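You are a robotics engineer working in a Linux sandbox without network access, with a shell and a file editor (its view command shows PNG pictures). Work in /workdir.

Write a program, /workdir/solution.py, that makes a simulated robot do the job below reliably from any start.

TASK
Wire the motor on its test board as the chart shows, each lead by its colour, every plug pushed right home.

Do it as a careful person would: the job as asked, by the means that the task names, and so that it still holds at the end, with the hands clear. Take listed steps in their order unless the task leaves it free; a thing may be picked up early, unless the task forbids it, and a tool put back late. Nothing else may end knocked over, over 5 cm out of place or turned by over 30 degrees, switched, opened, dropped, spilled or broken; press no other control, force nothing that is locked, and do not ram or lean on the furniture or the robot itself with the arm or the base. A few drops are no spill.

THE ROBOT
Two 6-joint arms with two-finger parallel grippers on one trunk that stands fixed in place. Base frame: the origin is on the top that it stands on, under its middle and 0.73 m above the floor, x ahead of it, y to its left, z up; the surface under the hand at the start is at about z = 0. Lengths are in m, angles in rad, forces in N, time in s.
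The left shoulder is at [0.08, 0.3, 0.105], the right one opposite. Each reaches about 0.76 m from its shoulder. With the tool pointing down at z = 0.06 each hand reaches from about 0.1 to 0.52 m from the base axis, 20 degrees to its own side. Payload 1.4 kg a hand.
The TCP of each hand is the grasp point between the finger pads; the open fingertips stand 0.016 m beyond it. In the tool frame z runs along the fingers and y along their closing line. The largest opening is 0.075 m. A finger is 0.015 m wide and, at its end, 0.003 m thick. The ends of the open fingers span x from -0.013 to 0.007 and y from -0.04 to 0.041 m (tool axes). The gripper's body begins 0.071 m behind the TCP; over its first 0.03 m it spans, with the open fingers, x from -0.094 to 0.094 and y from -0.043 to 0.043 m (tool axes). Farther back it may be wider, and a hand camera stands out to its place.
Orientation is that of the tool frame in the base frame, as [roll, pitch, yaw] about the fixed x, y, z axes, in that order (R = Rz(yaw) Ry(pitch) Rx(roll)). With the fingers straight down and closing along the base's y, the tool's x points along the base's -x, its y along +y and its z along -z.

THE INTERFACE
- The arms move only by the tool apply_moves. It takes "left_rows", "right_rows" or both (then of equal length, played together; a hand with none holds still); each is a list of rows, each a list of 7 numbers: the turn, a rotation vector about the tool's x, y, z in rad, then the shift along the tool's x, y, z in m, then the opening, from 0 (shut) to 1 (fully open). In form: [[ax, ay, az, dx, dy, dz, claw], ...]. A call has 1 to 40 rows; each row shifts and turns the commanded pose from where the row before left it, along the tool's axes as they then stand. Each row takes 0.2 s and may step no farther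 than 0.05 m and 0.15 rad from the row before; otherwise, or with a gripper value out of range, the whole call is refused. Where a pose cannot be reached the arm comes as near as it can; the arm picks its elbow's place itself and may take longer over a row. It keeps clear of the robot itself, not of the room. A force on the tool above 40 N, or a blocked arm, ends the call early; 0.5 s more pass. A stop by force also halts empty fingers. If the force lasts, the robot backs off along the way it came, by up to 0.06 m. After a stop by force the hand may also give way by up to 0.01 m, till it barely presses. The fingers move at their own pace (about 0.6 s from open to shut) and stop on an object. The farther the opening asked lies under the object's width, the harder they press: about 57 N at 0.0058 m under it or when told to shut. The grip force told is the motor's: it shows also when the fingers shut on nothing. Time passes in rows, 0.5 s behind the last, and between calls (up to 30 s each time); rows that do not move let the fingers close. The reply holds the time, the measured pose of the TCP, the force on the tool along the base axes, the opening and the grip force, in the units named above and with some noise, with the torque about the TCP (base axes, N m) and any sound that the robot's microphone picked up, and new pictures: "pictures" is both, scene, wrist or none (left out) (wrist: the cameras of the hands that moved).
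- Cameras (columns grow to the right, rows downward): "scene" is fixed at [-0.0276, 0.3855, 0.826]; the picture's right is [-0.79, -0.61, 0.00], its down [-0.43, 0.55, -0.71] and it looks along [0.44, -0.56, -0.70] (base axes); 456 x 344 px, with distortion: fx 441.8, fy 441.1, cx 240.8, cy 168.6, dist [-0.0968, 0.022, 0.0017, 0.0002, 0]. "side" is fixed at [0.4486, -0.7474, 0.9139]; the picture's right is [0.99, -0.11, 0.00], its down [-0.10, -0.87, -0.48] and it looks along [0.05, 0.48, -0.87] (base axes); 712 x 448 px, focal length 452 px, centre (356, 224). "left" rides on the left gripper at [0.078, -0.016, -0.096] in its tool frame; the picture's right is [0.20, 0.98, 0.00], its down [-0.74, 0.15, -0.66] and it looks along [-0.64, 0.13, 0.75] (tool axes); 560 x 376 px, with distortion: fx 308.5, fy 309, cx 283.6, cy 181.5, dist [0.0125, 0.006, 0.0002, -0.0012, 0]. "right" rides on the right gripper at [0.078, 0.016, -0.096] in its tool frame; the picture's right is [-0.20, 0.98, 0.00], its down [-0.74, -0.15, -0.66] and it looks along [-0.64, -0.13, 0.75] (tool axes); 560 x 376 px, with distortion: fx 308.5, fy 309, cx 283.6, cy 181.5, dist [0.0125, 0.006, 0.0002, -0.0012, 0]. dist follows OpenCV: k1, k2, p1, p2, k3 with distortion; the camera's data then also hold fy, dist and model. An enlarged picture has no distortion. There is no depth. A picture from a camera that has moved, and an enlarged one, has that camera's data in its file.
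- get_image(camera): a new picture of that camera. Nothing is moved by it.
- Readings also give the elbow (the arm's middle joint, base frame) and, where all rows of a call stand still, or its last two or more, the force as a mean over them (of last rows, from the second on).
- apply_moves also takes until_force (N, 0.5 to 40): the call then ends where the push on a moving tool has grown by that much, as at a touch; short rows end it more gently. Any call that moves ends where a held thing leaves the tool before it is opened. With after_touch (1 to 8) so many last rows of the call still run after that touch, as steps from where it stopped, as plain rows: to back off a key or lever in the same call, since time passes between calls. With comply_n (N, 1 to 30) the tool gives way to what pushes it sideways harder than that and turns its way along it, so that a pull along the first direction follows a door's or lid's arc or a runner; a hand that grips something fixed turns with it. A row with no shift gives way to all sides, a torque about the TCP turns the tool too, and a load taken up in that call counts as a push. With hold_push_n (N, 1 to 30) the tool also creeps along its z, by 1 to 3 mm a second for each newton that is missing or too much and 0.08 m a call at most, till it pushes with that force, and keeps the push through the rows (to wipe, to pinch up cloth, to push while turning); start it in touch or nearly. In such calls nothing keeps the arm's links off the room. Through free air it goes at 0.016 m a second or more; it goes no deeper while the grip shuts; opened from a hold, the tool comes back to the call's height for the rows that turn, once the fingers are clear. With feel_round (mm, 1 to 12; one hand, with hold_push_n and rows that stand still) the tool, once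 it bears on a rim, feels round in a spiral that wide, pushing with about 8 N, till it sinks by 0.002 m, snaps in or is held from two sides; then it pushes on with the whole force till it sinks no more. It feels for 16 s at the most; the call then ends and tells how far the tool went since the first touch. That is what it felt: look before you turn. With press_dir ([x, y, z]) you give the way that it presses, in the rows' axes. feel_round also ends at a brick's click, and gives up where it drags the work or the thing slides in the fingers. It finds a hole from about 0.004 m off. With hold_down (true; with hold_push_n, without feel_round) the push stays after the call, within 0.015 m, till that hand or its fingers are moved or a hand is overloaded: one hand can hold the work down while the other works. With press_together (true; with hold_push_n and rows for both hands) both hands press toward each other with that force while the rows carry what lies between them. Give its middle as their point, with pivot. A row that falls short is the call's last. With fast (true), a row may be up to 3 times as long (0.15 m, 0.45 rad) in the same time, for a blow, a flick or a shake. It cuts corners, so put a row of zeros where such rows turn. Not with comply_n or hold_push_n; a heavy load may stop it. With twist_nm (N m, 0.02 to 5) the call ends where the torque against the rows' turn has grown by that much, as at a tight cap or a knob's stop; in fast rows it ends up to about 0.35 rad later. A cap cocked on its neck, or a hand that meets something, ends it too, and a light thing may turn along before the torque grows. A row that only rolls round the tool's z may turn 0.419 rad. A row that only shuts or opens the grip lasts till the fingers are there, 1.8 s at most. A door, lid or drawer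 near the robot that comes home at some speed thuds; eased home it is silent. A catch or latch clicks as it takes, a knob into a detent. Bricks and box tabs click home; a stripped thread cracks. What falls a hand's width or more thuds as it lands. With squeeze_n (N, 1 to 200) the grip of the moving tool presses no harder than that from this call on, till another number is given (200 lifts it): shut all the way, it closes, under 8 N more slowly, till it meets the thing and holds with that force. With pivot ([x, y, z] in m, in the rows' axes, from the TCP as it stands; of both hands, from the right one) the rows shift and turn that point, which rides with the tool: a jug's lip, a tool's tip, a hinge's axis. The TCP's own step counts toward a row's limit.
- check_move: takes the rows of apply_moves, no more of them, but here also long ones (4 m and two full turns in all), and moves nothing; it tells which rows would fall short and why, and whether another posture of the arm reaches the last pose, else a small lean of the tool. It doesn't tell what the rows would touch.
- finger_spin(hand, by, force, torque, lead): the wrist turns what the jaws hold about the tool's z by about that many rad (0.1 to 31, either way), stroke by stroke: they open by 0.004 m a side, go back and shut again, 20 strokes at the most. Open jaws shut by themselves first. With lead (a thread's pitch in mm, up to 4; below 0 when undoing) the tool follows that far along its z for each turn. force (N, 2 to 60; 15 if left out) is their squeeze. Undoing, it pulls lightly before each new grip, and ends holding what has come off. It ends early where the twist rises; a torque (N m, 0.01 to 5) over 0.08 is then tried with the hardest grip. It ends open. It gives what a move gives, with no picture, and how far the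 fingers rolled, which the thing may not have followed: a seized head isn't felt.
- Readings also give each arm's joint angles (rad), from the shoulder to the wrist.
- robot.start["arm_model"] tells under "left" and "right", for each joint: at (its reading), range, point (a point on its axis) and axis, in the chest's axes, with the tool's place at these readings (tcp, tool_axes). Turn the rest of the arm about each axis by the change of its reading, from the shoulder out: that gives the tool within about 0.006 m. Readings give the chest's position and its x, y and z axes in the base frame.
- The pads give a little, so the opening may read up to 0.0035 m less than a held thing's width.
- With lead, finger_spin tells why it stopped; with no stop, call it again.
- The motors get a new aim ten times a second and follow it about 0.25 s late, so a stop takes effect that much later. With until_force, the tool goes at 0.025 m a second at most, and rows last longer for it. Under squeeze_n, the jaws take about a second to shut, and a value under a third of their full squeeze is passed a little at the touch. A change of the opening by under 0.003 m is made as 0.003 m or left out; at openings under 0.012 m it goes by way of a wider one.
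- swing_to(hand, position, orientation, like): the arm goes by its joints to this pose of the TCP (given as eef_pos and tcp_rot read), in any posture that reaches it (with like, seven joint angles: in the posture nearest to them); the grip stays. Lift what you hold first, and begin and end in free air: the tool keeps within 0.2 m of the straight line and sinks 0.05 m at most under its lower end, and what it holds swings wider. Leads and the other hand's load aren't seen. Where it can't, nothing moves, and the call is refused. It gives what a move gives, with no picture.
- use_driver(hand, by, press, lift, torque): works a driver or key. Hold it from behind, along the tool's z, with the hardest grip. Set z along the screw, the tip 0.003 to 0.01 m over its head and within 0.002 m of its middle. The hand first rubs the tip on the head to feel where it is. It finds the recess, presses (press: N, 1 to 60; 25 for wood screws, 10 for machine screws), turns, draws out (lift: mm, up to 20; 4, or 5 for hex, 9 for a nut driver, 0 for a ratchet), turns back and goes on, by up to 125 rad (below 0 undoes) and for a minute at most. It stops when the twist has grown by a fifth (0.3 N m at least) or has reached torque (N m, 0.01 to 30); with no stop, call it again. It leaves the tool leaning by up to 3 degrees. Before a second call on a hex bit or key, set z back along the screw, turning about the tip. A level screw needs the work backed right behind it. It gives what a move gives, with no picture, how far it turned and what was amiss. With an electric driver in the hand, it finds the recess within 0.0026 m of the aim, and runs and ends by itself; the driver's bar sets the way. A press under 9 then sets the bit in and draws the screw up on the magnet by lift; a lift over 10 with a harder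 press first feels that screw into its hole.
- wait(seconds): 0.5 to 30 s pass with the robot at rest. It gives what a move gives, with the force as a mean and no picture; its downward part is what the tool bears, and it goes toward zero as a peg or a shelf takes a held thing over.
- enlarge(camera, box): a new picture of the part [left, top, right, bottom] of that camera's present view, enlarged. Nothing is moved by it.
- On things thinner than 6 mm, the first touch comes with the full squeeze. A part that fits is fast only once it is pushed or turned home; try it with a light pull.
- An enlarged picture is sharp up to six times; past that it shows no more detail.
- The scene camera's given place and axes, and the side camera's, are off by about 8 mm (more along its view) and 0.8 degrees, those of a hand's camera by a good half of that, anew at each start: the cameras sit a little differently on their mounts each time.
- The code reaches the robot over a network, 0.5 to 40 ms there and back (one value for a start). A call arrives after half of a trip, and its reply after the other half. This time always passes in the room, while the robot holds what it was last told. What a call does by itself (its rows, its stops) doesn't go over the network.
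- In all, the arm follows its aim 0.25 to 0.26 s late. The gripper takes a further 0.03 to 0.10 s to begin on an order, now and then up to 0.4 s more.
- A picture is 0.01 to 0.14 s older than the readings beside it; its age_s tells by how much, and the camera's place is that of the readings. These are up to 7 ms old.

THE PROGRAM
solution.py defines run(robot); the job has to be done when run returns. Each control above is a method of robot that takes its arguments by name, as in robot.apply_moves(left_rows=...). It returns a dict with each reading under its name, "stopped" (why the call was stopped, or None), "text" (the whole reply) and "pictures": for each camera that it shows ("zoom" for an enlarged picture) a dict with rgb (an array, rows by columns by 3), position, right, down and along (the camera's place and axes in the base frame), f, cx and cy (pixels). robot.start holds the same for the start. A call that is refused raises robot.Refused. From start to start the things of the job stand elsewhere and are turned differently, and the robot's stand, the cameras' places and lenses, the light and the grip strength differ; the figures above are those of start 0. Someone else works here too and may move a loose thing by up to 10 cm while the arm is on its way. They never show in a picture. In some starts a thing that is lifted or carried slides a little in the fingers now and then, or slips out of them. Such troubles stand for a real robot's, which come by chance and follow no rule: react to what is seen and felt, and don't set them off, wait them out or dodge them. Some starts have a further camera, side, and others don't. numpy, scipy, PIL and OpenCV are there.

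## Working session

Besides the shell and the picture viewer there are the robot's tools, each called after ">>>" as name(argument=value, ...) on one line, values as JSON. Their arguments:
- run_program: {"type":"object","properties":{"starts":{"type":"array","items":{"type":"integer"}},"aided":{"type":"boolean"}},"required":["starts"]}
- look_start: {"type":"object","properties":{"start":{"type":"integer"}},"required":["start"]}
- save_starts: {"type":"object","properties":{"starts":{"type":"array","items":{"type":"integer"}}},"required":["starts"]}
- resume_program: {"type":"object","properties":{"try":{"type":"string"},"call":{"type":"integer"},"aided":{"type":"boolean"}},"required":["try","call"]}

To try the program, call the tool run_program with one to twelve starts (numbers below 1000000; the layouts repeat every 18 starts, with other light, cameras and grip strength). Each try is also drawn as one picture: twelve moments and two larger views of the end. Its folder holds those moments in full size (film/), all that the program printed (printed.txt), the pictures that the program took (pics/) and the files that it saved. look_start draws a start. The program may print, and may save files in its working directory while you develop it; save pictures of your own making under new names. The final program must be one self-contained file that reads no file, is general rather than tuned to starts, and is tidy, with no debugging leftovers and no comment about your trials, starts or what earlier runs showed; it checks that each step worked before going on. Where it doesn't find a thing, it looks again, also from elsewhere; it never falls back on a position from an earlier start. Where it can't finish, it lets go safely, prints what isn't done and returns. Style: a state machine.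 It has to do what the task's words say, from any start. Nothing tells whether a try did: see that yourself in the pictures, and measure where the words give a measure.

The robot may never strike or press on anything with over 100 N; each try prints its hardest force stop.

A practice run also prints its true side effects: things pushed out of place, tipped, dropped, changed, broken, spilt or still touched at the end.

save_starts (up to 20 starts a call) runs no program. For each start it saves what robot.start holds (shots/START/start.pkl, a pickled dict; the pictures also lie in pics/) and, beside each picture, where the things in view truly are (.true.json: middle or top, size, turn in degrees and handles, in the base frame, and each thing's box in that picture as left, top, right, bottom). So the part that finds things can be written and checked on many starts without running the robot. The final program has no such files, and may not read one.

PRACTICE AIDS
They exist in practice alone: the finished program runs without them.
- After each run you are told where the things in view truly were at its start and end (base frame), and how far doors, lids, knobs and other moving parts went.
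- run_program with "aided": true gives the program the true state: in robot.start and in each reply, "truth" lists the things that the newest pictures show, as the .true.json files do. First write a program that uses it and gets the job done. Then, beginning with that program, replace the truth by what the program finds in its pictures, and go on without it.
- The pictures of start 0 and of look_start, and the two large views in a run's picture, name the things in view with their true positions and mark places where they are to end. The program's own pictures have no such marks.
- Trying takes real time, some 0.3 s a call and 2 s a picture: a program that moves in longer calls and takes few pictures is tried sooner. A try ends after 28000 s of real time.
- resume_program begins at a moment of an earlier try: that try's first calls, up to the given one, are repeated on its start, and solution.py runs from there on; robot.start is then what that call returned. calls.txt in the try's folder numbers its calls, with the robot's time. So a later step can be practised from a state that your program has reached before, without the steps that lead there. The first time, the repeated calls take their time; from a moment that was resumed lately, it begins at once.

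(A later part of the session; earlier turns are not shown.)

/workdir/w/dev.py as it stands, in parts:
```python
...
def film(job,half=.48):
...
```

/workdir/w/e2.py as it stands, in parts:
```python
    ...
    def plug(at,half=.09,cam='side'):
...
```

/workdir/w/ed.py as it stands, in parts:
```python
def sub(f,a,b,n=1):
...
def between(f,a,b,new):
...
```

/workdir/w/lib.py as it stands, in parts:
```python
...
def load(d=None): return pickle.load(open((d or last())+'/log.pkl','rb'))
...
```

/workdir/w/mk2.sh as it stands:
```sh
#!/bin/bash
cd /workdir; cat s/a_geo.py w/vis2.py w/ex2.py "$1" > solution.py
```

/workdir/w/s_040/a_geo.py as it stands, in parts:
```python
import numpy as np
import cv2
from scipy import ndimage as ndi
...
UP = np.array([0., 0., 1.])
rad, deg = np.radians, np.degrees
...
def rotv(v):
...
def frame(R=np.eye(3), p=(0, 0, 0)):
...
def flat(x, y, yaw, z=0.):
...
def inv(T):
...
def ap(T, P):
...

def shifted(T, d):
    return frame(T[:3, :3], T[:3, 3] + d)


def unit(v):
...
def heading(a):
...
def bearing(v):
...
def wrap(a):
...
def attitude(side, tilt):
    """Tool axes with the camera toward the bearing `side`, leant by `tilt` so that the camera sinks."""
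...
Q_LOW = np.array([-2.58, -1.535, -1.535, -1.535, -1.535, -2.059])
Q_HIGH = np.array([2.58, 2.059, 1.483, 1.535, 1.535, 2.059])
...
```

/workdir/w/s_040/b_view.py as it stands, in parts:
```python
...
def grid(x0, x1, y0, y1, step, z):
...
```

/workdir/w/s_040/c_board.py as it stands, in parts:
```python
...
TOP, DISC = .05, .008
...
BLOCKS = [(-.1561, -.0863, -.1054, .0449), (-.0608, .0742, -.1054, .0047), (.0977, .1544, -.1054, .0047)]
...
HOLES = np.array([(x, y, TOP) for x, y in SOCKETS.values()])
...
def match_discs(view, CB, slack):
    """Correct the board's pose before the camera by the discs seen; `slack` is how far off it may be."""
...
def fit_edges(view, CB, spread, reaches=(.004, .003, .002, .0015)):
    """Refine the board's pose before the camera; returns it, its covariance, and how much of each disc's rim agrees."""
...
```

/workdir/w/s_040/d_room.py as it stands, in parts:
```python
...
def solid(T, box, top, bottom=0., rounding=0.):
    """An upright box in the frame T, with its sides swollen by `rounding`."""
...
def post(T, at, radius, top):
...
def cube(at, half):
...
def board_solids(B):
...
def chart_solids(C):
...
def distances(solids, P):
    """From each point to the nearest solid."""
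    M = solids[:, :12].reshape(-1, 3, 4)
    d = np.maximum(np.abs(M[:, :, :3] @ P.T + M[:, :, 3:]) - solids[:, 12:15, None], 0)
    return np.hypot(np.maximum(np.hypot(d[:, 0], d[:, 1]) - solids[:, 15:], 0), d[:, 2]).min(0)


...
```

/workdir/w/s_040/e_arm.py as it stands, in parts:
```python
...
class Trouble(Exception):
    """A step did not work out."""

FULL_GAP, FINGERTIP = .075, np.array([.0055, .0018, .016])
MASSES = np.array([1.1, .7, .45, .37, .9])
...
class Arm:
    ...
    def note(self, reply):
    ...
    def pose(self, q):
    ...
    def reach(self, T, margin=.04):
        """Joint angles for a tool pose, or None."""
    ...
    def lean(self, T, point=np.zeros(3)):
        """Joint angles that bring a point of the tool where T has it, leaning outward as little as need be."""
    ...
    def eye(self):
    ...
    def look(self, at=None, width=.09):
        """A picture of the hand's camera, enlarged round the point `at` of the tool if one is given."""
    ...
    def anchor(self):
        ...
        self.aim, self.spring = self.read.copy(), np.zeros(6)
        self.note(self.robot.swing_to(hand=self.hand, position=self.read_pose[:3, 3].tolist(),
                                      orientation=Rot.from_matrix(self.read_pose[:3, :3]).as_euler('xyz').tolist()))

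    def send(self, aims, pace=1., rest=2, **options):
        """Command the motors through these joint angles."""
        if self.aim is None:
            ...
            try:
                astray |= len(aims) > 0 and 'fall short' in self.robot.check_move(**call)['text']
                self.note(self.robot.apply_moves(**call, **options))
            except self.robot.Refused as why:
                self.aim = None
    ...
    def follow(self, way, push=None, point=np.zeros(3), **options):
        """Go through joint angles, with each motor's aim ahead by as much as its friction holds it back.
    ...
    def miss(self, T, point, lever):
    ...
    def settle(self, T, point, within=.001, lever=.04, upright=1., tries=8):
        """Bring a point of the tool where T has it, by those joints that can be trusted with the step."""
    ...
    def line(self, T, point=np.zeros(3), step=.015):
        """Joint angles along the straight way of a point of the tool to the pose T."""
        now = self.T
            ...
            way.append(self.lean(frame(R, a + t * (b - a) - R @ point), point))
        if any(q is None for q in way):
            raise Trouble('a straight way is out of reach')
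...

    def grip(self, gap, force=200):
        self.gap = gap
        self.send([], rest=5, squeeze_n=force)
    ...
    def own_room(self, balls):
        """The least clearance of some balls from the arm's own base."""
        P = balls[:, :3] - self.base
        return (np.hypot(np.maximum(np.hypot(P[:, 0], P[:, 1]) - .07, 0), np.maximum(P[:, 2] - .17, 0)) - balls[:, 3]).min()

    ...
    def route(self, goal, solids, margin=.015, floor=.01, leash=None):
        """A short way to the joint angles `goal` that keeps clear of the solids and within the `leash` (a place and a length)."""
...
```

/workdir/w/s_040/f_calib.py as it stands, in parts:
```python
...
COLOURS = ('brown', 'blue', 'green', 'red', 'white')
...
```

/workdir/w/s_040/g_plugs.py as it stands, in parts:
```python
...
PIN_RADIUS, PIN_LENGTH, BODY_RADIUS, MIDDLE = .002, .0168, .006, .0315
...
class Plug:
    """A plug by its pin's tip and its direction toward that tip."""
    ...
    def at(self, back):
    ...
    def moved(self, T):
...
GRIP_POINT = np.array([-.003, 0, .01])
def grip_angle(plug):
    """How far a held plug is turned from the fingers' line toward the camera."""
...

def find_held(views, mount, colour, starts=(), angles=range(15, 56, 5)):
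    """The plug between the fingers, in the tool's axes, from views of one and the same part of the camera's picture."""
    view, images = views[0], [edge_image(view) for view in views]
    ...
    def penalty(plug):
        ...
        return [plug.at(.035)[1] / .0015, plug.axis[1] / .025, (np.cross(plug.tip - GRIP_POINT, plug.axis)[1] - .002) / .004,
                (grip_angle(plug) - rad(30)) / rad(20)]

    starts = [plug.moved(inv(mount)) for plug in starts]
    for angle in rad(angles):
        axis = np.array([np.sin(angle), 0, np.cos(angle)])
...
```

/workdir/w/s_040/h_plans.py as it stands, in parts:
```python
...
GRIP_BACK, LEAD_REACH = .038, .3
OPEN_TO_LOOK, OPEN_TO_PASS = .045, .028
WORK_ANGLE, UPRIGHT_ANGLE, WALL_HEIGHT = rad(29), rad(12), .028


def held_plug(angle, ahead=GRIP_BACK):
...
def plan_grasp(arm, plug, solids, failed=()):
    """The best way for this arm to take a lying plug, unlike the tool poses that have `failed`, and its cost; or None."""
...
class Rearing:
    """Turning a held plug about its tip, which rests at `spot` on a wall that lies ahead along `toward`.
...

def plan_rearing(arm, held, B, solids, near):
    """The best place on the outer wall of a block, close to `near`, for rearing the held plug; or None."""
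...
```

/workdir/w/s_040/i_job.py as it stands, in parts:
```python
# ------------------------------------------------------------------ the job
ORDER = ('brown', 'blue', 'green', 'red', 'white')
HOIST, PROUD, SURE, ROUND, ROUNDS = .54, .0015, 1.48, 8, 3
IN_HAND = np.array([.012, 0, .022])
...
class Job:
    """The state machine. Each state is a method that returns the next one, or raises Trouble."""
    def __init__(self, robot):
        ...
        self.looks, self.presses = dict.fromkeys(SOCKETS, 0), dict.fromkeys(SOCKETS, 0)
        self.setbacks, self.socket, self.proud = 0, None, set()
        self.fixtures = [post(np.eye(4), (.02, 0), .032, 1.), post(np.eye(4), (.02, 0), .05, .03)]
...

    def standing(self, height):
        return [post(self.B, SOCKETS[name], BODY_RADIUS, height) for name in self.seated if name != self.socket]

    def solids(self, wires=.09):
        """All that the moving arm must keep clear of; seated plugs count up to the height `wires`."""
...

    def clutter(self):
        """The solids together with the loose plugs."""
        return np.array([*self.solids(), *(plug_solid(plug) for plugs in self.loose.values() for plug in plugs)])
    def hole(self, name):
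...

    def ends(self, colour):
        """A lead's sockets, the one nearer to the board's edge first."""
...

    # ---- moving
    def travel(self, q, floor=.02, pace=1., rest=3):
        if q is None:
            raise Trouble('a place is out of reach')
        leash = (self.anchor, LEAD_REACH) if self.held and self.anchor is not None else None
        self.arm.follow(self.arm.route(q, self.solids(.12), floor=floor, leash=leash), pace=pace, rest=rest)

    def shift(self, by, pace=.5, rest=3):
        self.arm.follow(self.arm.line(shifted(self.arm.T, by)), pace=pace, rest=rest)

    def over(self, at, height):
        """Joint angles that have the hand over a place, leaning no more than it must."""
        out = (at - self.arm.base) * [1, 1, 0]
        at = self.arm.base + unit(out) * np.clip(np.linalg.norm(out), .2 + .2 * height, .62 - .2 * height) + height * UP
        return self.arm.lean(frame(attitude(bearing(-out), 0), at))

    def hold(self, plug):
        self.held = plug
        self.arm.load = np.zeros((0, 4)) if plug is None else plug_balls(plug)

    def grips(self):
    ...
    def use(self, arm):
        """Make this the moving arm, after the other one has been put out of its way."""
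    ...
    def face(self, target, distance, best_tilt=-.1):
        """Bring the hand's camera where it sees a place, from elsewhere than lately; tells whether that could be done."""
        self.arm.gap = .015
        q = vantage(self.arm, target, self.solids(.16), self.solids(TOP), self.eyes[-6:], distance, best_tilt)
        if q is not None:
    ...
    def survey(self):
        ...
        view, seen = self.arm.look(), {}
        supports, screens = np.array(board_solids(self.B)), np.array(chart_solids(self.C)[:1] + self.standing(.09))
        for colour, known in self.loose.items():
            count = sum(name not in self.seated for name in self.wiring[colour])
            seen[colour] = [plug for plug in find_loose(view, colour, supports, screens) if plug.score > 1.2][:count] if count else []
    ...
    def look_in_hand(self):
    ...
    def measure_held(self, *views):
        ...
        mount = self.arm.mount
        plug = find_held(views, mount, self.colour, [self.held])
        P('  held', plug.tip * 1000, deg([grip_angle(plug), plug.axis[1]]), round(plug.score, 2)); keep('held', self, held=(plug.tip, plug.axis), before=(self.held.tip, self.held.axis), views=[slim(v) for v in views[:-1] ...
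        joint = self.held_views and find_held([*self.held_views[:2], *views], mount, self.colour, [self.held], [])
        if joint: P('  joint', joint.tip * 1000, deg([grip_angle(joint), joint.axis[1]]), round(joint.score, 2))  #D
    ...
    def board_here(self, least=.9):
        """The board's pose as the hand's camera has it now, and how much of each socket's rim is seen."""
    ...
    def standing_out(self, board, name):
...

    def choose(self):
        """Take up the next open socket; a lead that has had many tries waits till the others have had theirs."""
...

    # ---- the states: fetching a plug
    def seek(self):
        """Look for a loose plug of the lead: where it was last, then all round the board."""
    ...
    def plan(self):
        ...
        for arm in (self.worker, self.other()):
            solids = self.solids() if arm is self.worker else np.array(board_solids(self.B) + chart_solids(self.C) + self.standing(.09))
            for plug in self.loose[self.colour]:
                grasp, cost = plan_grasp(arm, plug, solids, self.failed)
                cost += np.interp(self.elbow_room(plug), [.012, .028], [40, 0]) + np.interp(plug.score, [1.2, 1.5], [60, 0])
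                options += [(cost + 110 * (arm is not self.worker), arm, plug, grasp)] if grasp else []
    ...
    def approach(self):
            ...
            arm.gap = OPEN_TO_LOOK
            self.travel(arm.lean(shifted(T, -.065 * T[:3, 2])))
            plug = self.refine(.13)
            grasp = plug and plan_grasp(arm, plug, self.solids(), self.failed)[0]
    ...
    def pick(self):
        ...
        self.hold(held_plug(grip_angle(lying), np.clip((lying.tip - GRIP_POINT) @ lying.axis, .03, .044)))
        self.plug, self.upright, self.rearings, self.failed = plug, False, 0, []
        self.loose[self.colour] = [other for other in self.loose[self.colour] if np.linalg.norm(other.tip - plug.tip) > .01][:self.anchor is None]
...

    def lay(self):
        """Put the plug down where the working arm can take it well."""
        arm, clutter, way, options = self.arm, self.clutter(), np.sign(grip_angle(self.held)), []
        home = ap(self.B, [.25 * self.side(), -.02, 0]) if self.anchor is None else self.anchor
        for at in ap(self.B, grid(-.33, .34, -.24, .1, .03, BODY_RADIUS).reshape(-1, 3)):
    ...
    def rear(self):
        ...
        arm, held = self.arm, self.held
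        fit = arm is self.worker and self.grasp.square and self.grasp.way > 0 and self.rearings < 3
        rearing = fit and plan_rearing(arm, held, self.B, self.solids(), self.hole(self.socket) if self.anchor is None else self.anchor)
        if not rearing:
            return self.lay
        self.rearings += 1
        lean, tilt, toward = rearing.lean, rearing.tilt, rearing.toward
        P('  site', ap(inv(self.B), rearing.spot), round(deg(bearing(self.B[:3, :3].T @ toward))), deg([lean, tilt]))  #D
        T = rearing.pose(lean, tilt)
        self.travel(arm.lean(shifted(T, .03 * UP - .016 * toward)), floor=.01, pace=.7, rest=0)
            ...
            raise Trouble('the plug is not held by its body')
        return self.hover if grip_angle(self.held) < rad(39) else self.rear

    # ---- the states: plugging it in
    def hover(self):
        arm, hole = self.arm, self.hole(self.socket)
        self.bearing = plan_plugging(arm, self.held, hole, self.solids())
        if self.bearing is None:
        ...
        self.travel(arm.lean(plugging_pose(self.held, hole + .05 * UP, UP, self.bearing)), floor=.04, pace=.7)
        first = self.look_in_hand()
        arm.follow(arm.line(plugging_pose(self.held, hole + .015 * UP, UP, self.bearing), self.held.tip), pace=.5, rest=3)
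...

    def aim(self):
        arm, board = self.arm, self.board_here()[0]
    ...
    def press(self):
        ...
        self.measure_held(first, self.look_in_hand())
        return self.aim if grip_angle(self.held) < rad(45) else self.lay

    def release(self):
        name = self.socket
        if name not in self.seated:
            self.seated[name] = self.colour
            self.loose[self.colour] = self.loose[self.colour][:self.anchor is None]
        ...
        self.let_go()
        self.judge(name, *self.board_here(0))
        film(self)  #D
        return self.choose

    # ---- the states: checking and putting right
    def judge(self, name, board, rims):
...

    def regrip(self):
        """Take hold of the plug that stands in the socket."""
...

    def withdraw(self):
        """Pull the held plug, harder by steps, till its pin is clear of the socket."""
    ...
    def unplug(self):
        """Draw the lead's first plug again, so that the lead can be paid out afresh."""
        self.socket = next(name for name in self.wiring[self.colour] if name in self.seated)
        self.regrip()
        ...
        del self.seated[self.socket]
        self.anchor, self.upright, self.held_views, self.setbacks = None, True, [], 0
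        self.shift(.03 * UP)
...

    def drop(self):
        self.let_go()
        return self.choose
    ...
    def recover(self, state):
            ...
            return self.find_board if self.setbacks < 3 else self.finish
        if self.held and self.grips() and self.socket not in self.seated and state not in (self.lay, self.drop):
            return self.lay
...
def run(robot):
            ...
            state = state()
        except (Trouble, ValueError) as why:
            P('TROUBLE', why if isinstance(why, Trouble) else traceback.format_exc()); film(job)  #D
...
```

```bash
cd /workdir; cat > w/e.py <<'E'
from ed import *
A,H,J,G='s/e_arm.py','s/h_plans.py','s/i_job.py','s/g_plugs.py'
sub(A,"FULL_GAP, FINGERTIP = .075,","BASE_RADIUS, BASE_TOP = .06, .17\nFULL_GAP, FINGERTIP = .075,")
sub(A,"np.hypot(P[:, 0], P[:, 1]) - .07, 0), np.maximum(P[:, 2] - .17, 0))","np.hypot(P[:, 0], P[:, 1]) - BASE_RADIUS, 0), np.maximum(P[:, 2] - BASE_TOP, 0))")
between(A,"        self.note(self.robot.swing_to(","\n    def send",'''        place, turn = self.read_pose[:3, 3], Rot.from_matrix(self.read_pose[:3, :3]).as_euler('xyz')
        with suppress(self.robot.Refused):
            self.note(self.robot.swing_to(hand=self.hand, position=place.tolist(), orientation=turn.tolist()))
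''')
sub('s/a_geo.py',"import numpy as np\n","from contextlib import suppress\n\nimport numpy as np\n")
sub(A,"""                astray |= len(aims) > 0 and 'fall short' in self.robot.check_move(**call)['text']
""","""                astray |= len(aims) > 0 and 'fall short' in self.robot.check_move(**call)['text']
                if astray: P('  why', self.robot.check_move(**call)['text'][:200])  #D
""")
between(A,"        if any(q is None for q in way):","\n    def grip",'''        return [q for q in way if q is not None]
''')
sub(A,"along the straight way of a point of the tool to the pose T.","along the straight way of a point of the tool to the pose T, as far as it is in reach.")

between(H,"def plan_rearing",None,'''def hook_risk(T, cables):
    """How near the hand's camera comes to the cables, whose loops would catch on its stalk; 0 if it stays well away."""
    return max(1 - distances(cables, ap(T, CAMERA_STALK)).min(initial=1) / .07, 0) ** 2


def plan_rearing(arm, held, B, solids, cables, anchor):
    """The best place on the outer wall of a block for rearing the held plug, in reach of the lead's `anchor` if it has one; or None."""
    sites = [(x, y, turn) for x, turn, block in ((BLOCKS[0][0], 0, BLOCKS[0]), (BLOCKS[2][1], np.pi, BLOCKS[2]))
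             for y in np.arange(block[2] + .016, block[3] - .015, .011)]
    sites += [(x, block[2], np.pi / 2) for block in BLOCKS for x in np.arange(block[0] + .016, block[1] - .015, .012)]
    options, here = [], arm.T[:3, 3]
    for x, y, turn in sites:
        spot = ap(B, [x, y, WALL_HEIGHT] - PIN_RADIUS * heading(turn))
        if anchor is None or np.linalg.norm(spot - anchor) < LEAD_REACH - .05:
            for skew, steepest in product(rad([0, -13, 13, -26, 26]), rad([66, 72])):
                rearing = Rearing(spot, B[:3, :3] @ heading(turn + skew), held, steepest)
                poses = rearing.poses()
                cost = .25 * np.linalg.norm(spot - here) + .6 * skew ** 2 + .3 * steepest + max(hook_risk(T, cables) for T in poses)
                options.append((cost + 3 * max(.24 - np.linalg.norm((poses[0][:3, 3] - arm.base)[:2]), 0), rearing))
    best = (np.inf, None)
    for cost, rearing in sorted(options, key=lambda option: option[0]):
        if cost > best[0]:
            break
        way = [arm.reach(T, .06) for T in rearing.poses()]
        if all(q is not None for q in way):
            room = min(arm.room(q, solids, laden=False) for q in way)
            if room > .001:
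                best = min(best, (cost + 8 * max(.008 - room, 0), rearing), key=lambda option: option[0])
    return best[1]


def plugging_pose(held, hole, up, side):
    """The tool's pose that has the held plug along `up` with its tip at `hole`, and the camera toward the bearing `side`."""
    R = attitude(side, grip_angle(held))
    R = rotv(np.cross(R @ held.axis, -up)) @ R
    return frame(R, hole - R @ held.tip)


def plan_plugging(arm, held, hole, solids, cables):
    """The cost of putting the held plug into a socket, endless if it is held too much askew for that, and the camera's bearing."""
    best = (np.inf, None)
    for turn in rad(np.arange(-100, 101, 10)):
        side = bearing(arm.base - hole) + turn
        poses = [plugging_pose(held, hole + height * UP, UP, side) for height in (.02, -PIN_LENGTH)]
        way = [arm.reach(T, .07) for T in poses]
        if all(q is not None for q in way):
            bend = arm.bend(way[1], held.tip, -28 * UP)
            balls, count = arm.balls(way[1] + bend, 0)
            room = min(arm.room(way[1], solids, OPEN_TO_PASS, laden=False), arm.own_room(balls[:count]))
            cost = .7 * abs(turn) + 100 * max(.015 - room, 0) + 2 * np.linalg.norm(bend[3:]) + 4 * hook_risk(poses[1], cables)
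            if room > .001 and cost < best[0] and (Q_LOW < way[1] + bend).all() and (way[1] + bend < Q_HIGH).all():
                best = (cost, side)
    return best
''')
sub(H,"WORK_ANGLE, UPRIGHT_ANGLE, WALL_HEIGHT = rad(29), rad(12), .028\n","WORK_ANGLE, STEEPEST_GRIP, UPRIGHT_ANGLE, WALL_HEIGHT = rad(29), rad(50), rad(12), .028\nCAMERA_STALK = np.array([(.087, 0, -.106), (.06, 0, -.11)])\n")
sub('s/a_geo.py',"from contextlib import suppress\n","from contextlib import suppress\nfrom itertools import product\n")
sub('s/d_room.py',"d[:, 2]).min(0)","d[:, 2]).min(0, initial=np.inf)")
sub(H,".min(initial=1) / .07",".min() / .07")

sub(J,"ORDER = ('brown', 'blue', 'green', 'red', 'white')\n","")
sub(J,"self.setbacks, self.socket, self.proud = 0, None, set()","self.setbacks, self.socket, self.proud, self.shaken = 0, None, set(), False")
between(J,"    def solids(self","\n    def clutter",'''    def cables(self, height=.16):
        """Where the cables of the seated plugs may be; the loop of a whole lead falls toward the motor."""
        zones = []
        for colour in COLOURS:
            ends = np.array([SOCKETS[name] for name in self.seated if self.seated[name] == colour])
            if len(ends):
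                (x0, y0), (x1, y1) = ends.min(0), ends.max(0)
                zones.append(solid(self.B, (x0, x1, y0, .07 if len(ends) > 1 else y1), height, rounding=.008))
        return np.reshape(zones, (-1, 16))

    def solids(self, cables=0., arm=None):
        """All that the moving arm must keep clear of, with the cables up to a height; or the `arm`, once the other has made way."""
        other = self.arms[(arm or self.arm) is self.arms[0]]
        chart = [solid(self.B, (-.28, .28, .125, .45), .28)] if self.C is None else chart_solids(self.C)
        limbs = [] if other is self.arm else [cube(ball[:3], ball[3]) for ball in other.balls(other.q, FULL_GAP)[0][::-2]]
        return np.array([*self.fixtures, post(np.eye(4), other.base, BASE_RADIUS, BASE_TOP), *board_solids(self.B), *chart, *limbs,
                         *self.standing(), *(self.cables(cables) if cables else [])])
''')
sub(J,"""    def standing(self, height):
        return [post(self.B, SOCKETS[name], BODY_RADIUS, height)""","""    def standing(self):
        return [post(self.B, SOCKETS[name], BODY_RADIUS, .09)""")
sub(J,"self.standing(.09))\n        for colour, known","self.standing())\n        for colour, known")
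between(J,"    def ends(self","\n    # ---- moving",'''    def farness(self, name):
        """How far a socket lies toward the end of the board that is away from the working arm, where plugs are best reared."""
        return -np.sign(ap(inv(self.B), self.worker.base)[0]) * SOCKETS[name][0]

    def ends(self, colour):
        return sorted(self.wiring[colour], key=self.farness, reverse=True)

    def leads(self):
        """The leads in their turn: those at the far end last, and at each end the back row first, where no loop is in the way yet."""
        return sorted(self.wiring, key=lambda colour: (sum(map(self.farness, self.wiring[colour])) > 0,
                                                       -sum(SOCKETS[name][1] for name in self.wiring[colour])))

    def plugging(self, arm, held, name):
        return plan_plugging(arm, held, self.hole(name), self.solids(arm=arm), self.cables())

    def best_hold(self, *names):
        """The arm and the hold on a plug that suit these sockets best."""
        def cost(arm, angle):
            return sum(self.plugging(arm, held_plug(angle + slip), name)[0] for name in names for slip in rad([-2.5, 2.5])) / 2

        options = [(cost(arm, angle) + 1.5 * abs(angle - WORK_ANGLE) + 2 * (arm is not self.worker), arm, angle)
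                   for arm in self.arms for angle in rad(np.arange(-1, 48, 5))]
        least, arm, angle = min(options, key=lambda option: option[0])
        P('  hold', names, arm.hand, round(deg(angle)), round(least, 2))  #D
        if least == np.inf:
            raise Trouble(f'no hand reaches {" and ".join(names)}')
        return arm, held_plug(angle)
''')
between(J,"    def travel(self","\n    def shift",'''    def travel(self, q, floor=.02, pace=1., rest=3):
        """Go to joint angles by a clear way. A plug whose lead is fast at its other end goes high over that end, with the cable lifted."""
        if q is None:
            raise Trouble('a place is out of reach')
        arm, leash = self.arm, (self.anchor, LEAD_REACH) if self.held and self.anchor is not None else None
        here, way = arm.T[:3, 3], (arm.pose(q) - arm.T)[:3, 3] * [1, 1, 0]
        if leash and np.linalg.norm(way) > .16:
            crest = self.over(here + way * np.clip((self.anchor - here) @ way / (way @ way), .3, .7), .26)
            if crest is not None and np.linalg.norm(arm.pose(crest)[:3, 3] - self.anchor) < LEAD_REACH:
                arm.follow(arm.route(crest, self.solids(.14), floor=floor, leash=leash), pace=pace, rest=0)
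        arm.follow(arm.route(q, self.solids(.14), floor=floor, leash=leash), pace=pace, rest=rest)

    def come_over(self, T):
        """Go above the pose T, as high over the cables as the arm can reach."""
        out = unit((T[:3, 3] - self.arm.base) * [1, 1, 0])
        poses = [shifted(T, height * UP + away * out) for height in (.085, .06, .04, .02) for away in (0, .02, -.02)]
        self.travel(next((q for q in map(self.arm.reach, poses) if q is not None), None), floor=.04, pace=.7)
''')
sub(J,"self.solids(.16), self.solids(TOP), self.eyes","self.solids(.16), np.array(board_solids(self.B) + chart_solids(self.C)), self.eyes")
sub(J,"count = sum(name not in self.seated for name in self.wiring[colour])","count = 2 - list(self.seated.values()).count(colour)")
sub(J,"""        plug = find_held(views, mount, self.colour, [self.held])
""","""        plug = find_held(views, mount, self.colour, self.held, rad(np.arange(-15, 26, 5)))
""")
sub(J,"self.colour, [self.held], [])","self.colour, self.held, [])")
sub(G,"""def find_held(views, mount, colour, starts=(), angles=range(15, 56, 5)):
    \"\"\"The plug between the fingers, in the tool's axes, from views of one and the same part of the camera's picture.\"\"\"""",
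"""def find_held(views, mount, colour, expected, turns):
    \"\"\"The plug between the fingers, in the tool's axes, from views of one and the same part of the camera's picture.

    It is looked for as `expected`, and turned from that by each of the `turns`.\"\"\"""")
sub(G,"(grip_angle(plug) - rad(30)) / rad(20)]","(grip_angle(plug) - grip_angle(expected)) / rad(20)]")
sub(G,"""    starts = [plug.moved(inv(mount)) for plug in starts]
    for angle in rad(angles):""","""    starts = [expected.moved(inv(mount))]
    for angle in grip_angle(expected) + np.array(turns):""")
between(J,"    def choose(self","\n    # ---- the states: fetching",'''    def locate(self):
        """See whether the board still stands where it did."""
        self.shaken = False
        self.use(self.worker)
        for slack in (.025, .05, .08):
            self.face(ap(self.B, [0, -.05, TOP]), .32, .3)
            view = self.arm.look()
            guesses = [inv(view.T) @ self.B, match_discs(view, inv(view.T) @ self.B, slack)]
            CB, _, rims = max((fit_edges(view, CB, .01) for CB in guesses if CB is not None), key=lambda fit: fit[2].sum())
            B = view.T @ CB
            P('  located', (B - self.B)[:3, 3] * 1000, round(deg(bearing((inv(self.B) @ B)[:, 0])), 1), ' '.join(f'{r * 10:.0f}' for r in rims))  #D
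            if (rims > .6).sum() >= 4:
                if np.abs(ap(B, HOLES) - ap(self.B, HOLES))[:, :2].max() > .008:
                    self.B = flat(*B[:2, 3], bearing(B[:, 0]))
                break
        return self.choose

    def take_up(self, colour, socket):
        if socket != self.socket:
            self.setbacks, self.eyes, self.failed = 0, [], []
        self.colour, self.socket = colour, socket
        self.anchor = next((self.hole(name) + .04 * UP for name in self.seated if self.seated[name] == colour and name != socket), None)

    def choose(self):
        """Take up the next thing to be done; a lead that has had many tries waits till the others have had theirs."""
        if self.shaken:
            return self.locate
        for name, colour in self.seated.items():
            if name not in self.wiring[colour] and self.tries[colour] < ROUND * ROUNDS:
                self.tries[colour] += 1
                self.take_up(colour, name)
                return self.move_over
            if name in self.proud and self.presses[name] < 3:
                self.presses[name] += 1
                self.take_up(colour, name)
                return self.reseat
        todo = [(colour, name) for colour in self.leads() for name in self.ends(colour)
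                if name not in self.seated and self.tries[colour] < ROUND * ROUNDS - 1]
        if not todo:
            return self.inspect
        self.take_up(*min(todo, key=lambda item: self.tries[item[0]] // ROUND))
        self.tries[self.colour] += 1
        return self.seek
''')
sub(J,"""            solids = self.solids() if arm is self.worker else np.array(board_solids(self.B) + chart_solids(self.C) + self.standing(.09))
""","")
sub(J,"plan_grasp(arm, plug, solids, self.failed)\n                cost +=","plan_grasp(arm, plug, self.solids(arm=arm), self.failed)\n                cost +=")
sub(J,"""            self.travel(arm.lean(shifted(T, -.065 * T[:3, 2])))
""","""            stops = (arm.lean(shifted(T, -back * T[:3, 2])) for back in (.065, .045, .03))
            self.travel(next((q for q in stops if q is not None), None))
""")
between(J,"        self.plug, self.upright, self.rearings","    def lay(self",'''        self.plug, self.upright, self.landed, self.failed = plug, False, None, []
        self.loose[self.colour] = [other for other in self.loose[self.colour] if np.linalg.norm(other.tip - plug.tip) > .01][:self.anchor is None]
        return self.rear

    def side(self, at):
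        """The end of the board, as the sign of its x, that a place is nearer to."""
        return np.sign(ap(inv(self.B), at)[0])

    def hoist(self):
        """Lift the lead till it hangs free of the others, and pay it out on the bare table at the end of the board where it is to land."""
        arm, ends = self.arm, np.array([self.landed, 1, 1])
        for height in (.15, .3, .42, HOIST):
            self.travel(self.over(self.plug.at(.09), height), pace=.5, rest=0)
        arm.send([], rest=6)
        film(self)  #D
        spots = ap(self.B, ends * grid(.28, .37, -.12, .11, .02, 0).reshape(-1, 3))
        self.loose[self.colour] = []
        cost = np.abs(np.linalg.norm(spots - self.hole(self.socket), axis=1) - .22) / 2 + np.abs(np.linalg.norm(spots - arm.base, axis=1) - .33) / 2
        spot = spots[(cost - np.minimum(distances(self.clutter(), spots), .17)).argmin()]
        drop, end = spot - .07 * unit(spot - arm.base), ap(self.B, ends * [.22, SOCKETS[self.socket][1] / 2, 0])
        self.travel(self.over(drop, HOIST), pace=.4, rest=5)
        for t, height in ((0, .4), (.1, .33), (.5, .25), (.8, .16), (1, .11)):
            self.travel(self.over(drop + t * (end - drop), height), pace=.4, rest=0)
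        self.plug = Plug(spot, unit(spot - end))
        self.loose[self.colour] = [self.plug]
        P('  spot', ap(inv(self.B), spot)); film(self)  #D
        return self.hover if self.upright else self.rear

''')
sub(J,"home = ap(self.B, [.25 * self.side(), -.02, 0]) if","home = ap(self.B, [.25 * self.side(arm.T[:3, 3]), -.02, 0]) if")
between(J,"        fit = arm is self.worker and self.grasp.square","        lean, tilt, toward =",'''        fit = arm is self.worker and self.grasp.square and self.grasp.way > 0
        rearing = fit and plan_rearing(arm, held, self.B, self.solids(), self.cables(), self.anchor)
        if not rearing:
            return self.lay
        if self.anchor is None and self.landed is None and self.side(rearing.spot) != self.side(arm.T[:3, 3]):
            self.landed = self.side(rearing.spot)
            return self.hoist
''')
sub(J,"""        return self.hover if grip_angle(self.held) < rad(39) else self.rear
""","""        if grip_angle(self.held) > STEEPEST_GRIP:
            raise Trouble('the plug has not turned')
        self.upright = True
        if self.anchor is None and self.landed != self.side(self.hole(self.socket)):
            self.landed = self.side(self.hole(self.socket))
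            return self.hoist
        return self.hover
""")
between(J,"        self.bearing = plan_plugging(arm, self.held, hole","        first = self.look_in_hand()",'''        cost, self.bearing = self.plugging(arm, self.held, self.socket)
        P('  plugging', arm.hand, round(cost, 2), self.bearing and round(deg(wrap(self.bearing - bearing(arm.base - hole)))))  #D
        if self.bearing is None:
            return self.relay
        self.come_over(plugging_pose(self.held, hole, UP, self.bearing))
''')
sub(J,"    def aim(self):",'''    def relay(self):
        """The plug is held too much askew for its socket: set it into a spare one, where it can be gripped anew."""
        arm, hold = self.best_hold(self.socket)
        costs = {name: self.plugging(self.arm, self.held, name)[0] + self.plugging(arm, hold, name)[0] +
                 10 * np.linalg.norm(self.hole(name) - self.hole(self.socket))
                 for name in SOCKETS if name not in self.seated and name not in self.wiring[self.colour]}
        if min(costs.values(), default=np.inf) == np.inf:
            raise Trouble('the plug is held askew')
        self.socket = min(costs, key=costs.get)
        return self.hover

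    def aim(self):''')
sub(J,"grip_angle(self.held) < rad(45) else self.lay","grip_angle(self.held) < STEEPEST_GRIP else self.lay")
sub(J,"""        self.judge(name, *self.board_here(0))
        film(self)  #D
""","""        self.judge(name, *self.board_here(0))
        film(self)  #D
        self.shift(.05 * UP, rest=0)
""")
between(J,"    def regrip(self","    def withdraw",'''    def regrip(self, *later):
        """Take hold of the plug that stands in the socket, in a way that suits the `later` sockets too."""
        name = self.socket
        arm, held = self.best_hold(name, *later)
        self.use(arm)
        self.bearing, arm.gap = self.plugging(arm, held, name)[1], OPEN_TO_PASS + .004
        if self.bearing is None:
            raise Trouble('the other arm is in the way')
        T = plugging_pose(held, self.hole(name), UP, self.bearing)
        self.come_over(T)
        arm.follow(arm.line(shifted(T, .025 * UP)), pace=.5, rest=3)
        board = self.board_here(0)[0]
        out = self.standing_out(board, name) or 0
        self.mouth, self.up = ap(board, [*SOCKETS[name], TOP]), board[:3, 2]
        self.goal = plugging_pose(held, self.mouth, self.up, self.bearing)
        T = shifted(self.goal, (out - PIN_LENGTH) * self.up)
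        arm.follow(arm.line(T), pace=.4)
        arm.settle(T, GRIP_POINT, .0015, tries=4)
        arm.grip(0)
        P('  regripped', arm.span, (arm.miss(T, GRIP_POINT, 57.3) * [1000, 1000, 1000, 1, 1, 1]).round(1)); film(self)  #D
        if not self.grips():
            raise Trouble('the grip missed the plug')
        self.held_views = []
        self.hold(held)

    def reseat(self):
        self.regrip()
        return self.press

    def move_over(self):
        """Take a plug out of the spare socket, to put it into its own."""
        name = next(name for name in self.ends(self.colour) if name not in self.seated)
        self.regrip(name)
        self.withdraw()
        del self.seated[self.socket]
        self.socket = name
        self.shift(.06 * UP, rest=0)
        return self.hover

''')
between(J,"        self.anchor, self.upright, self.held_views, self.setbacks","\n    def drop",'''        self.anchor, self.upright, self.landed, self.setbacks = None, True, self.side(self.mouth), 0
        self.shift(.06 * UP, rest=0)
        self.plug = self.held.moved(self.arm.T)
        return self.hoist
''')
sub(J,"self.socket = next(name for name in self.wiring[self.colour] if name in self.seated)","self.socket = next(name for name in self.seated if self.seated[name] == self.colour)")
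sub(J,"""        if self.held and self.grips() and""","""        self.shaken |= state in (self.rear, self.hover, self.aim, self.enter, self.reseat, self.move_over, self.unplug) or bool(self.arm.reply.get('stopped'))
        if self.held and self.grips() and""")
sub(J,"                if name not in self.seated:\n                    print(f'Not done: the {colour} lead","                if self.seated.get(name) != colour:\n                    print(f'Not done: the {colour} lead")
sub(J,"except (Trouble, ValueError) as why:","except Exception as why:")
E
cd w && python3 e.py && cd .. && cat > w/t22.py <<'E'
exec(open('w/lib.py').read())
P=lambda *a:None
L=pickle.load(open('w/layouts.pkl','rb'))
class Rb:pass
W=dict(brown=['L','U1'],blue=['N','U2'],green=['PE','E'],red=['C1','Z1'],white=['C2','Z2'])
for s in map(int,sys.argv[1:]):
    rb=Rb();rb.start=pickle.load(open(f'shots/{s}/start.pkl','rb'));j=Job(rb);j.B,j.C=L[s];j.wiring=W
    j.arm=a=j.worker=min(j.arms,key=lambda a:np.linalg.norm(a.base-j.B[:3,3]));row=''
    for x in j.arms:x.read=np.array([np.sign(x.base[1])*.6,-.55,.35,1,0,0])
    for c in j.leads():
        for k,name in enumerate(j.ends(c)):
            j.take_up(c,name)
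            a.read=j.over(ap(j.B,[.27*(1 if k==0 else j.side(j.anchor)),0,0]),.05)
            r=plan_rearing(a,held_plug(rad(86)),j.B,j.solids(),j.cables(),j.anchor)
            row+=f' {name}:'+('NONE' if r is None else '(%.0f,%.0f)%.0f'%(*ap(inv(j.B),r.spot)[:2]*1000,deg(bearing(j.B[:3,:3].T@r.toward))%360)+(lambda h:'!%.1f'%h if h>.05 else '')(max(hook_risk(T,j.cables()) for T in r.poses())))
            for al in (30,37,43):
                cost,b=j.plugging(a,held_plug(rad(al)),name)
                if b is None:row+='/-'
                else:
                    h=hook_risk(plugging_pose(held_plug(rad(al)),j.hole(name)-.017*UP,UP,b),j.cables())
                    row+='/%.0f'%deg(wrap(b-bearing(a.base-j.hole(name))))+('!%.1f'%h if h>.1 else '')+('$%.1f'%cost if cost>2.6 else '')
            if '-' == row.split(':')[-1].split('/')[2] or '-'==row[-1]:
                try:
                    j.held=held_plug(rad(37));j.relay();ar,h=j.best_hold(j.socket,name);row+=f'=>{j.socket},{ar.hand[0]}{deg(grip_angle(h)):.0f}'
                    cost,b=j.plugging(ar,h,name);row+='@%.0f$%.1f'%(deg(wrap(b-bearing(ar.base-j.hole(name)))),cost)
                except Trouble as e:row+='=>'+str(e)
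                j.held=None
            j.seated[name]=c
    print(s,row,flush=True)
E
(python3 w/t22.py 0 1 2 3 4 6 8 9 & python3 w/t22.py 10 11 12 13 14 15 16 17; wait)
```

```text
0  U1:(156,-12)180/0/-20/-20 L:(-158,21)13/0/0/0 U2:(156,-12)180/-30/-30/-30 N:(156,-12)180/-10/-20/-30 E:(156,-12)180/30/40/40 PE:(156,-12)180/-30/-30/-40 C1:(138,-107)116/10/10/0 Z1:(156,-89)206/20/10/20 C2:(156,-89)206/0/0/0 Z2:(156,-89)193!0.3/40/30/40
10  U1:(156,-12)180/40/40/40 L:(114,-107)90/30/-50/40 U2:(156,-12)180/60/60/60 N:(114,-107)90/-50/-60/-60 E:(156,-12)180/60/50/50 PE:(156,-12)180/-/-/-=>C2,l4@50$0.9 C1:(138,-107)90/30/30/30 Z1:(156,-89)206/40/30/30 C2:(156,-89)206/20/10/20 Z2:(156,-89)193!0.3/60/60/60
1  U1:(156,-12)180/30/40/40 L:(-158,21)13/30/30/-40 U2:(156,-12)180/50/60/60 N:(114,-107)90/-50/-50/-50 E:(156,-12)180/50/50/50 PE:(156,-12)180/-70/-/-=>C2,l9@50$0.8 C1:(138,-107)90/20/20/20 Z1:(156,-89)206/40/30/30 C2:(156,-89)206/10/10/20 Z2:(156,-89)193!0.3/60/60/50
11  U1:(156,-12)180/40/40/-50 L:(114,-107)90/-50/-50/40 U2:(156,-12)180/60/60/60 N:(114,-107)90/-60/-60/-60 E:(156,-12)180/60/50/50 PE:(156,-12)180/-/-/-=>C2,l4@50$1.4 C1:(138,-107)90/30/30/30 Z1:(156,-89)206/40/30/30 C2:(156,-89)206/20/10/20 Z2:(156,-89)193!0.3/60/60/60
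2  U1:(156,-12)180/30/40/40 L:(-158,21)13/30/30/-40 U2:(156,-12)180/40/50/50 N:(114,-107)90/-50/-50/-50 E:(156,-12)180/50/50/50 PE:(156,-12)180/-70/60/-=>C2,l9@50$0.7 C1:(138,-107)90/20/20/20 Z1:(156,-89)206/40/30/30 C2:(156,-89)206/10/10/10 Z2:(156,-89)193!0.3/60/60/50
12  U1:(156,-12)180/0/20/20 L:(-158,21)13/0/0/20 U2:(156,-12)180/20/30/30 N:(156,-12)180/20/30/30 E:(156,-12)180/40/40/40 PE:(156,-12)180/30/40/40 C1:(138,-107)103/20/20/20 Z1:(156,-89)206/30/20/20 C2:(156,-89)206/0/0/0 Z2:(156,-89)193!0.3/50/50/40
3  U1:(156,-12)180/0/-20/-20 L:(-158,21)13/0/0/0 U2:(156,-12)180/-30/-30/-30 N:(156,-12)180/-10/-20/-30 E:(156,-12)180/30/40/40 PE:(156,-12)180/-30/-30/40 C1:(138,-107)116/0/0/0 Z1:(156,-89)206/20/10/20 C2:(156,-89)206/0/0/-10 Z2:(156,-89)193!0.3/30/30/40
13  U1:(156,-12)180/30/30/-40 L:(-158,21)13/20/30/30 U2:(156,-12)180/40/40/40 N:(138,-107)90/-50/40/40 E:(156,-12)180/50/50/50 PE:(156,-12)180/-60/-60/-60 C1:(138,-107)90/20/20/20 Z1:(156,-89)206/40/30/20 C2:(156,-89)206/10/10/10 Z2:(156,-89)193!0.3/60/50/50
4  U1:(156,-12)180/30/40/40 L:(-158,21)13/20/-40/-40 U2:(156,-12)180/40/50/-50 N:(156,-12)180/-50/-50/-50 E:(156,-12)180/40/40/40 PE:(156,-12)180/-60/-60/-60 C1:(138,-107)103/10/10/10 Z1:(156,-89)206/30/30/30 C2:(156,-89)206/10/20/20 Z2:(156,-89)193!0.3/50/40/40
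14  U1:(156,-12)180/40/40/40 L:(-158,21)13/-40/-40/-40 U2:(156,-12)180/60/60/60 N:(156,-12)180/-50/-50/-50 E:(156,-12)180/40/50/50 PE:(156,-12)180/-70/-/-=>Z2,l9@-60$0.8 C1:(138,-107)103/20/20/20 Z1:(156,-89)206/30/30/30 C2:(156,-89)206/10/20/30 Z2:(156,-89)193!0.3/50/50/50
15  U1:(156,-12)180/20/30/30 L:(-158,21)13/20/30/30 U2:(156,-12)180/30/40/40 N:(126,-107)90/30/40/40 E:(156,-12)180/50/50/50 PE:(156,-12)180/40/50/-50 C1:(138,-107)90/20/20/20 Z1:(156,-89)206/40/30/30 C2:(156,-89)206/10/10/10 Z2:(156,-89)193!0.3/60/60/50
6  Z1:(156,-12)180/-40/-40/-40 C1:(-158,-1)0/-40/-40/50 Z2:(-158,-1)0/-60/-60/-60 C2:(-158,-1)0/70/60/-=>U1,r9@-40$0.7 L:(-158,-1)0/0/-10/-10 U1:(-158,-67)0/-20/-30/-30 N:(-158,-89)347/0/-10/-20 U2:(-158,-89)347/-30/-40/-40 PE:(-158,-89)334!0.3/-10/-20/-30 E:(-158,-89)334!0.3/-40/-40/-50
16  U1:(156,-12)180/20/30/30 L:(-158,21)13/20/20/30 U2:(156,-12)180/30/40/40 N:(156,-12)180/30/40/40 E:(156,-12)180/50/50/50 PE:(156,-12)180/40/-50/-50 C1:(138,-107)103/20/20/20 Z1:(156,-89)206/40/30/20 C2:(156,-89)206/10/10/10 Z2:(156,-89)193!0.3/60/50/50
8  U1:(156,-12)180/20/30/30 L:(39,-107)90/20/30/30 U2:(156,-12)180/30/40/40 N:(39,-107)90/40/40/40 E:(156,-12)180/60/60/60 PE:(156,-12)180/50/60/60 C1:(138,-107)90/30/30/30 Z1:(156,-89)206/50/40/30 C2:(156,-89)206/20/20/20 Z2:(156,-89)193!0.3/70/60/60
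9  U1:(156,-12)180/20/20/30 L:(-158,21)13/10/20/30 U2:(156,-12)180/30/30/40 N:(156,-12)180/30/30/40 E:(156,-12)180/50/50/50 PE:(156,-12)180/40/40/-50 C1:(138,-107)103/20/20/20 Z1:(156,-89)206/40/30/20 C2:(156,-89)206/10/10/10 Z2:(156,-89)193!0.3/60/60/50Traceback (most recent call last):
  File "/workdir/w/t22.py", line 25, in <module>
    cost,b=j.plugging(ar,h,name);row+='@%.0f$%.1f'%(deg(wrap(b-bearing(ar.base-j.hole(name)))),cost)
                                                             ~^~~~~~~~~~~~~~~~~~~~~~~~~~~~~~
TypeError: unsupported operand type(s) for -: 'NoneType' and 'float'
```

```bash
cd /workdir; cat > w/e.py <<'E'
from ed import *
A,H,J,G='s/e_arm.py','s/h_plans.py','s/i_job.py','s/g_plugs.py'
between(H,"        if anchor is None or np.linalg.norm(spot - anchor)","    best = (np.inf, None)",'''        if anchor is not None and np.linalg.norm(spot - anchor) > LEAD_REACH - .05:
            continue
        zones = cables if anchor is None else np.r_[cables, [post(np.eye(4), anchor + .06 * unit(spot - anchor), .008, .16)]]
        for skew, steepest in product(rad([0, -13, 13, -26, 26]), rad([66, 72])):
            rearing = Rearing(spot, B[:3, :3] @ heading(turn + skew), held, steepest)
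            poses = rearing.poses()
            cost = .25 * np.linalg.norm(spot - here) + .6 * skew ** 2 + .3 * steepest + max(hook_risk(T, zones) for T in poses)
            cost += 1.5 * ap(inv(B) @ poses[-1], CAMERA_STALK[0])[1] + 3 * max(.24 - np.linalg.norm((poses[0][:3, 3] - arm.base)[:2]), 0)
            options.append((cost, rearing))
''')
sub(H,"cost += 1.5 * ap(inv(B) @ poses[-1], CAMERA_STALK[0])[1] + 3","cost += 1.5 * max(ap(inv(B) @ poses[-1], CAMERA_STALK[0])[1], -.085) + 3")
sub(J,"for slip in rad([-2.5, 2.5])) / 2","for slip in rad([-2.5, 0, 2.5])) / 3")
sub(J,"1.5 * abs(angle - WORK_ANGLE)","3 * abs(angle - WORK_ANGLE)")
E
cd w && python3 e.py && cd .. && (python3 w/t22.py 0 1 6 8 & python3 w/t22.py 11 13 17; wait); echo "STOP=25;LIMIT=2600" > w/o.py; bash w/mk.sh w/o.py
```

```text
0  U1:(156,-89)180/0/-20/-20 L:(156,-89)193/0/0/0 U2:(156,-89)180/-30/-30/-30 N:(156,-23)167/-10/-20/-30 E:(156,-89)180/30/40/40 PE:(156,-12)167/-30/-30/-40 C1:(156,-89)206/10/10/0 Z1:(156,-89)193!0.1/20/10/20 C2:(156,-89)206/0/0/0 Z2:(156,-89)193!0.3/40/30/40
11  U1:(156,-89)180/40/40/-50 L:(156,-89)193/-50/-50/40 U2:(156,-89)180/60/60/60 N:(114,-107)90/-60/-60/-60 E:(156,-89)180/60/50/50 PE:(138,-107)90/-/-/-=>C2,l4@50$1.4 C1:(138,-107)90/30/30/30 Z1:(156,-89)193!0.1/40/30/30 C2:(156,-89)206/20/10/20 Z2:(156,-89)193!0.3/60/60/60
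13  U1:(156,-89)180/30/30/-40 L:(156,-89)193/20/30/30 U2:(156,-89)180/40/40/40 N:(138,-107)90/-50/40/40 E:(156,-89)180/50/50/50 PE:(138,-107)90/-60/-60/-60 C1:(138,-107)90/20/20/20 Z1:(156,-89)193!0.1/40/30/20 C2:(156,-89)206/10/10/10 Z2:(156,-89)193!0.3/60/50/50
1  U1:(156,-89)180/30/40/40 L:(156,-89)193/30/30/-40 U2:(156,-89)180/50/60/60 N:(114,-107)90/-50/-50/-50 E:(156,-89)180/50/50/50 PE:(138,-107)90/-70/-/-=>Z1,l14@50$1.1 C1:(138,-107)90/20/20/20 Z1:(156,-89)193!0.1/40/30/30 C2:(156,-89)206/10/10/20 Z2:(156,-89)193!0.3/60/60/50
6  Z1:(-158,-89)0/-40/-40/-40 C1:(-158,-89)347/-40/-40/50 Z2:(-158,-89)0/-60/-60/-60 C2:(-158,-1)0/70/60/-=>E,r29@70$1.3 L:(-158,-89)0/0/-10/-10 U1:(-158,-89)0/-20/-30/-30 N:(-158,-89)347/0/-10/-20 U2:(-158,-89)347/-30/-40/-40 PE:(-158,-89)334!0.3/-10/-20/-30 E:(-158,-89)334!0.3/-40/-40/-50
17  U1:(156,-89)180/40/50/50 L:(156,-89)193/-50/40/-50 U2:(156,-89)180/70/60/-=>E,l9@40$0.6 N:(114,-107)90/-70/-60/-=>Z2,l29@-70$1.3 E:(156,-89)180/60/60/60 PE:(138,-107)90/-/-/-=>Z1,r44@40$3.0 C1:(138,-107)90/30/30/30 Z1:(156,-89)193!0.1/50/40/30 C2:(156,-89)206/20/20/20 Z2:(156,-89)193!0.3/70/70/50
8  U1:(156,-89)180/20/30/30 L:(156,-89)193/20/30/30 U2:(156,-89)180/30/40/40 N:(114,-107)90/40/40/40 E:(156,-89)180/60/60/60 PE:(138,-107)90/50/60/60 C1:(138,-107)90/30/30/30 Z1:(156,-89)193!0.1/50/40/30 C2:(156,-89)206/20/20/20 Z2:(156,-89)193!0.3/70/60/60
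```

```bash
cd /workdir; ls; wc -l s/*.py solution.py; cat w/mk.sh; cat w/o.py; ls runs | tail -5
```

```text
__pycache__
pics
runs
s
shots
solution.py
start0
w
   112 s/a_geo.py
    75 s/b_view.py
   144 s/c_board.py
    55 s/d_room.py
   259 s/e_arm.py
   102 s/f_calib.py
   218 s/g_plugs.py
   162 s/h_plans.py
   753 s/i_job.py
  1925 solution.py
  3805 total
#!/bin/bash
cd /workdir; cat s/*.py w/dev.py "$@" > solution.py
STOP=25;LIMIT=2600
040_start4
040_start5
040_start7
040_start8
041_start12
```

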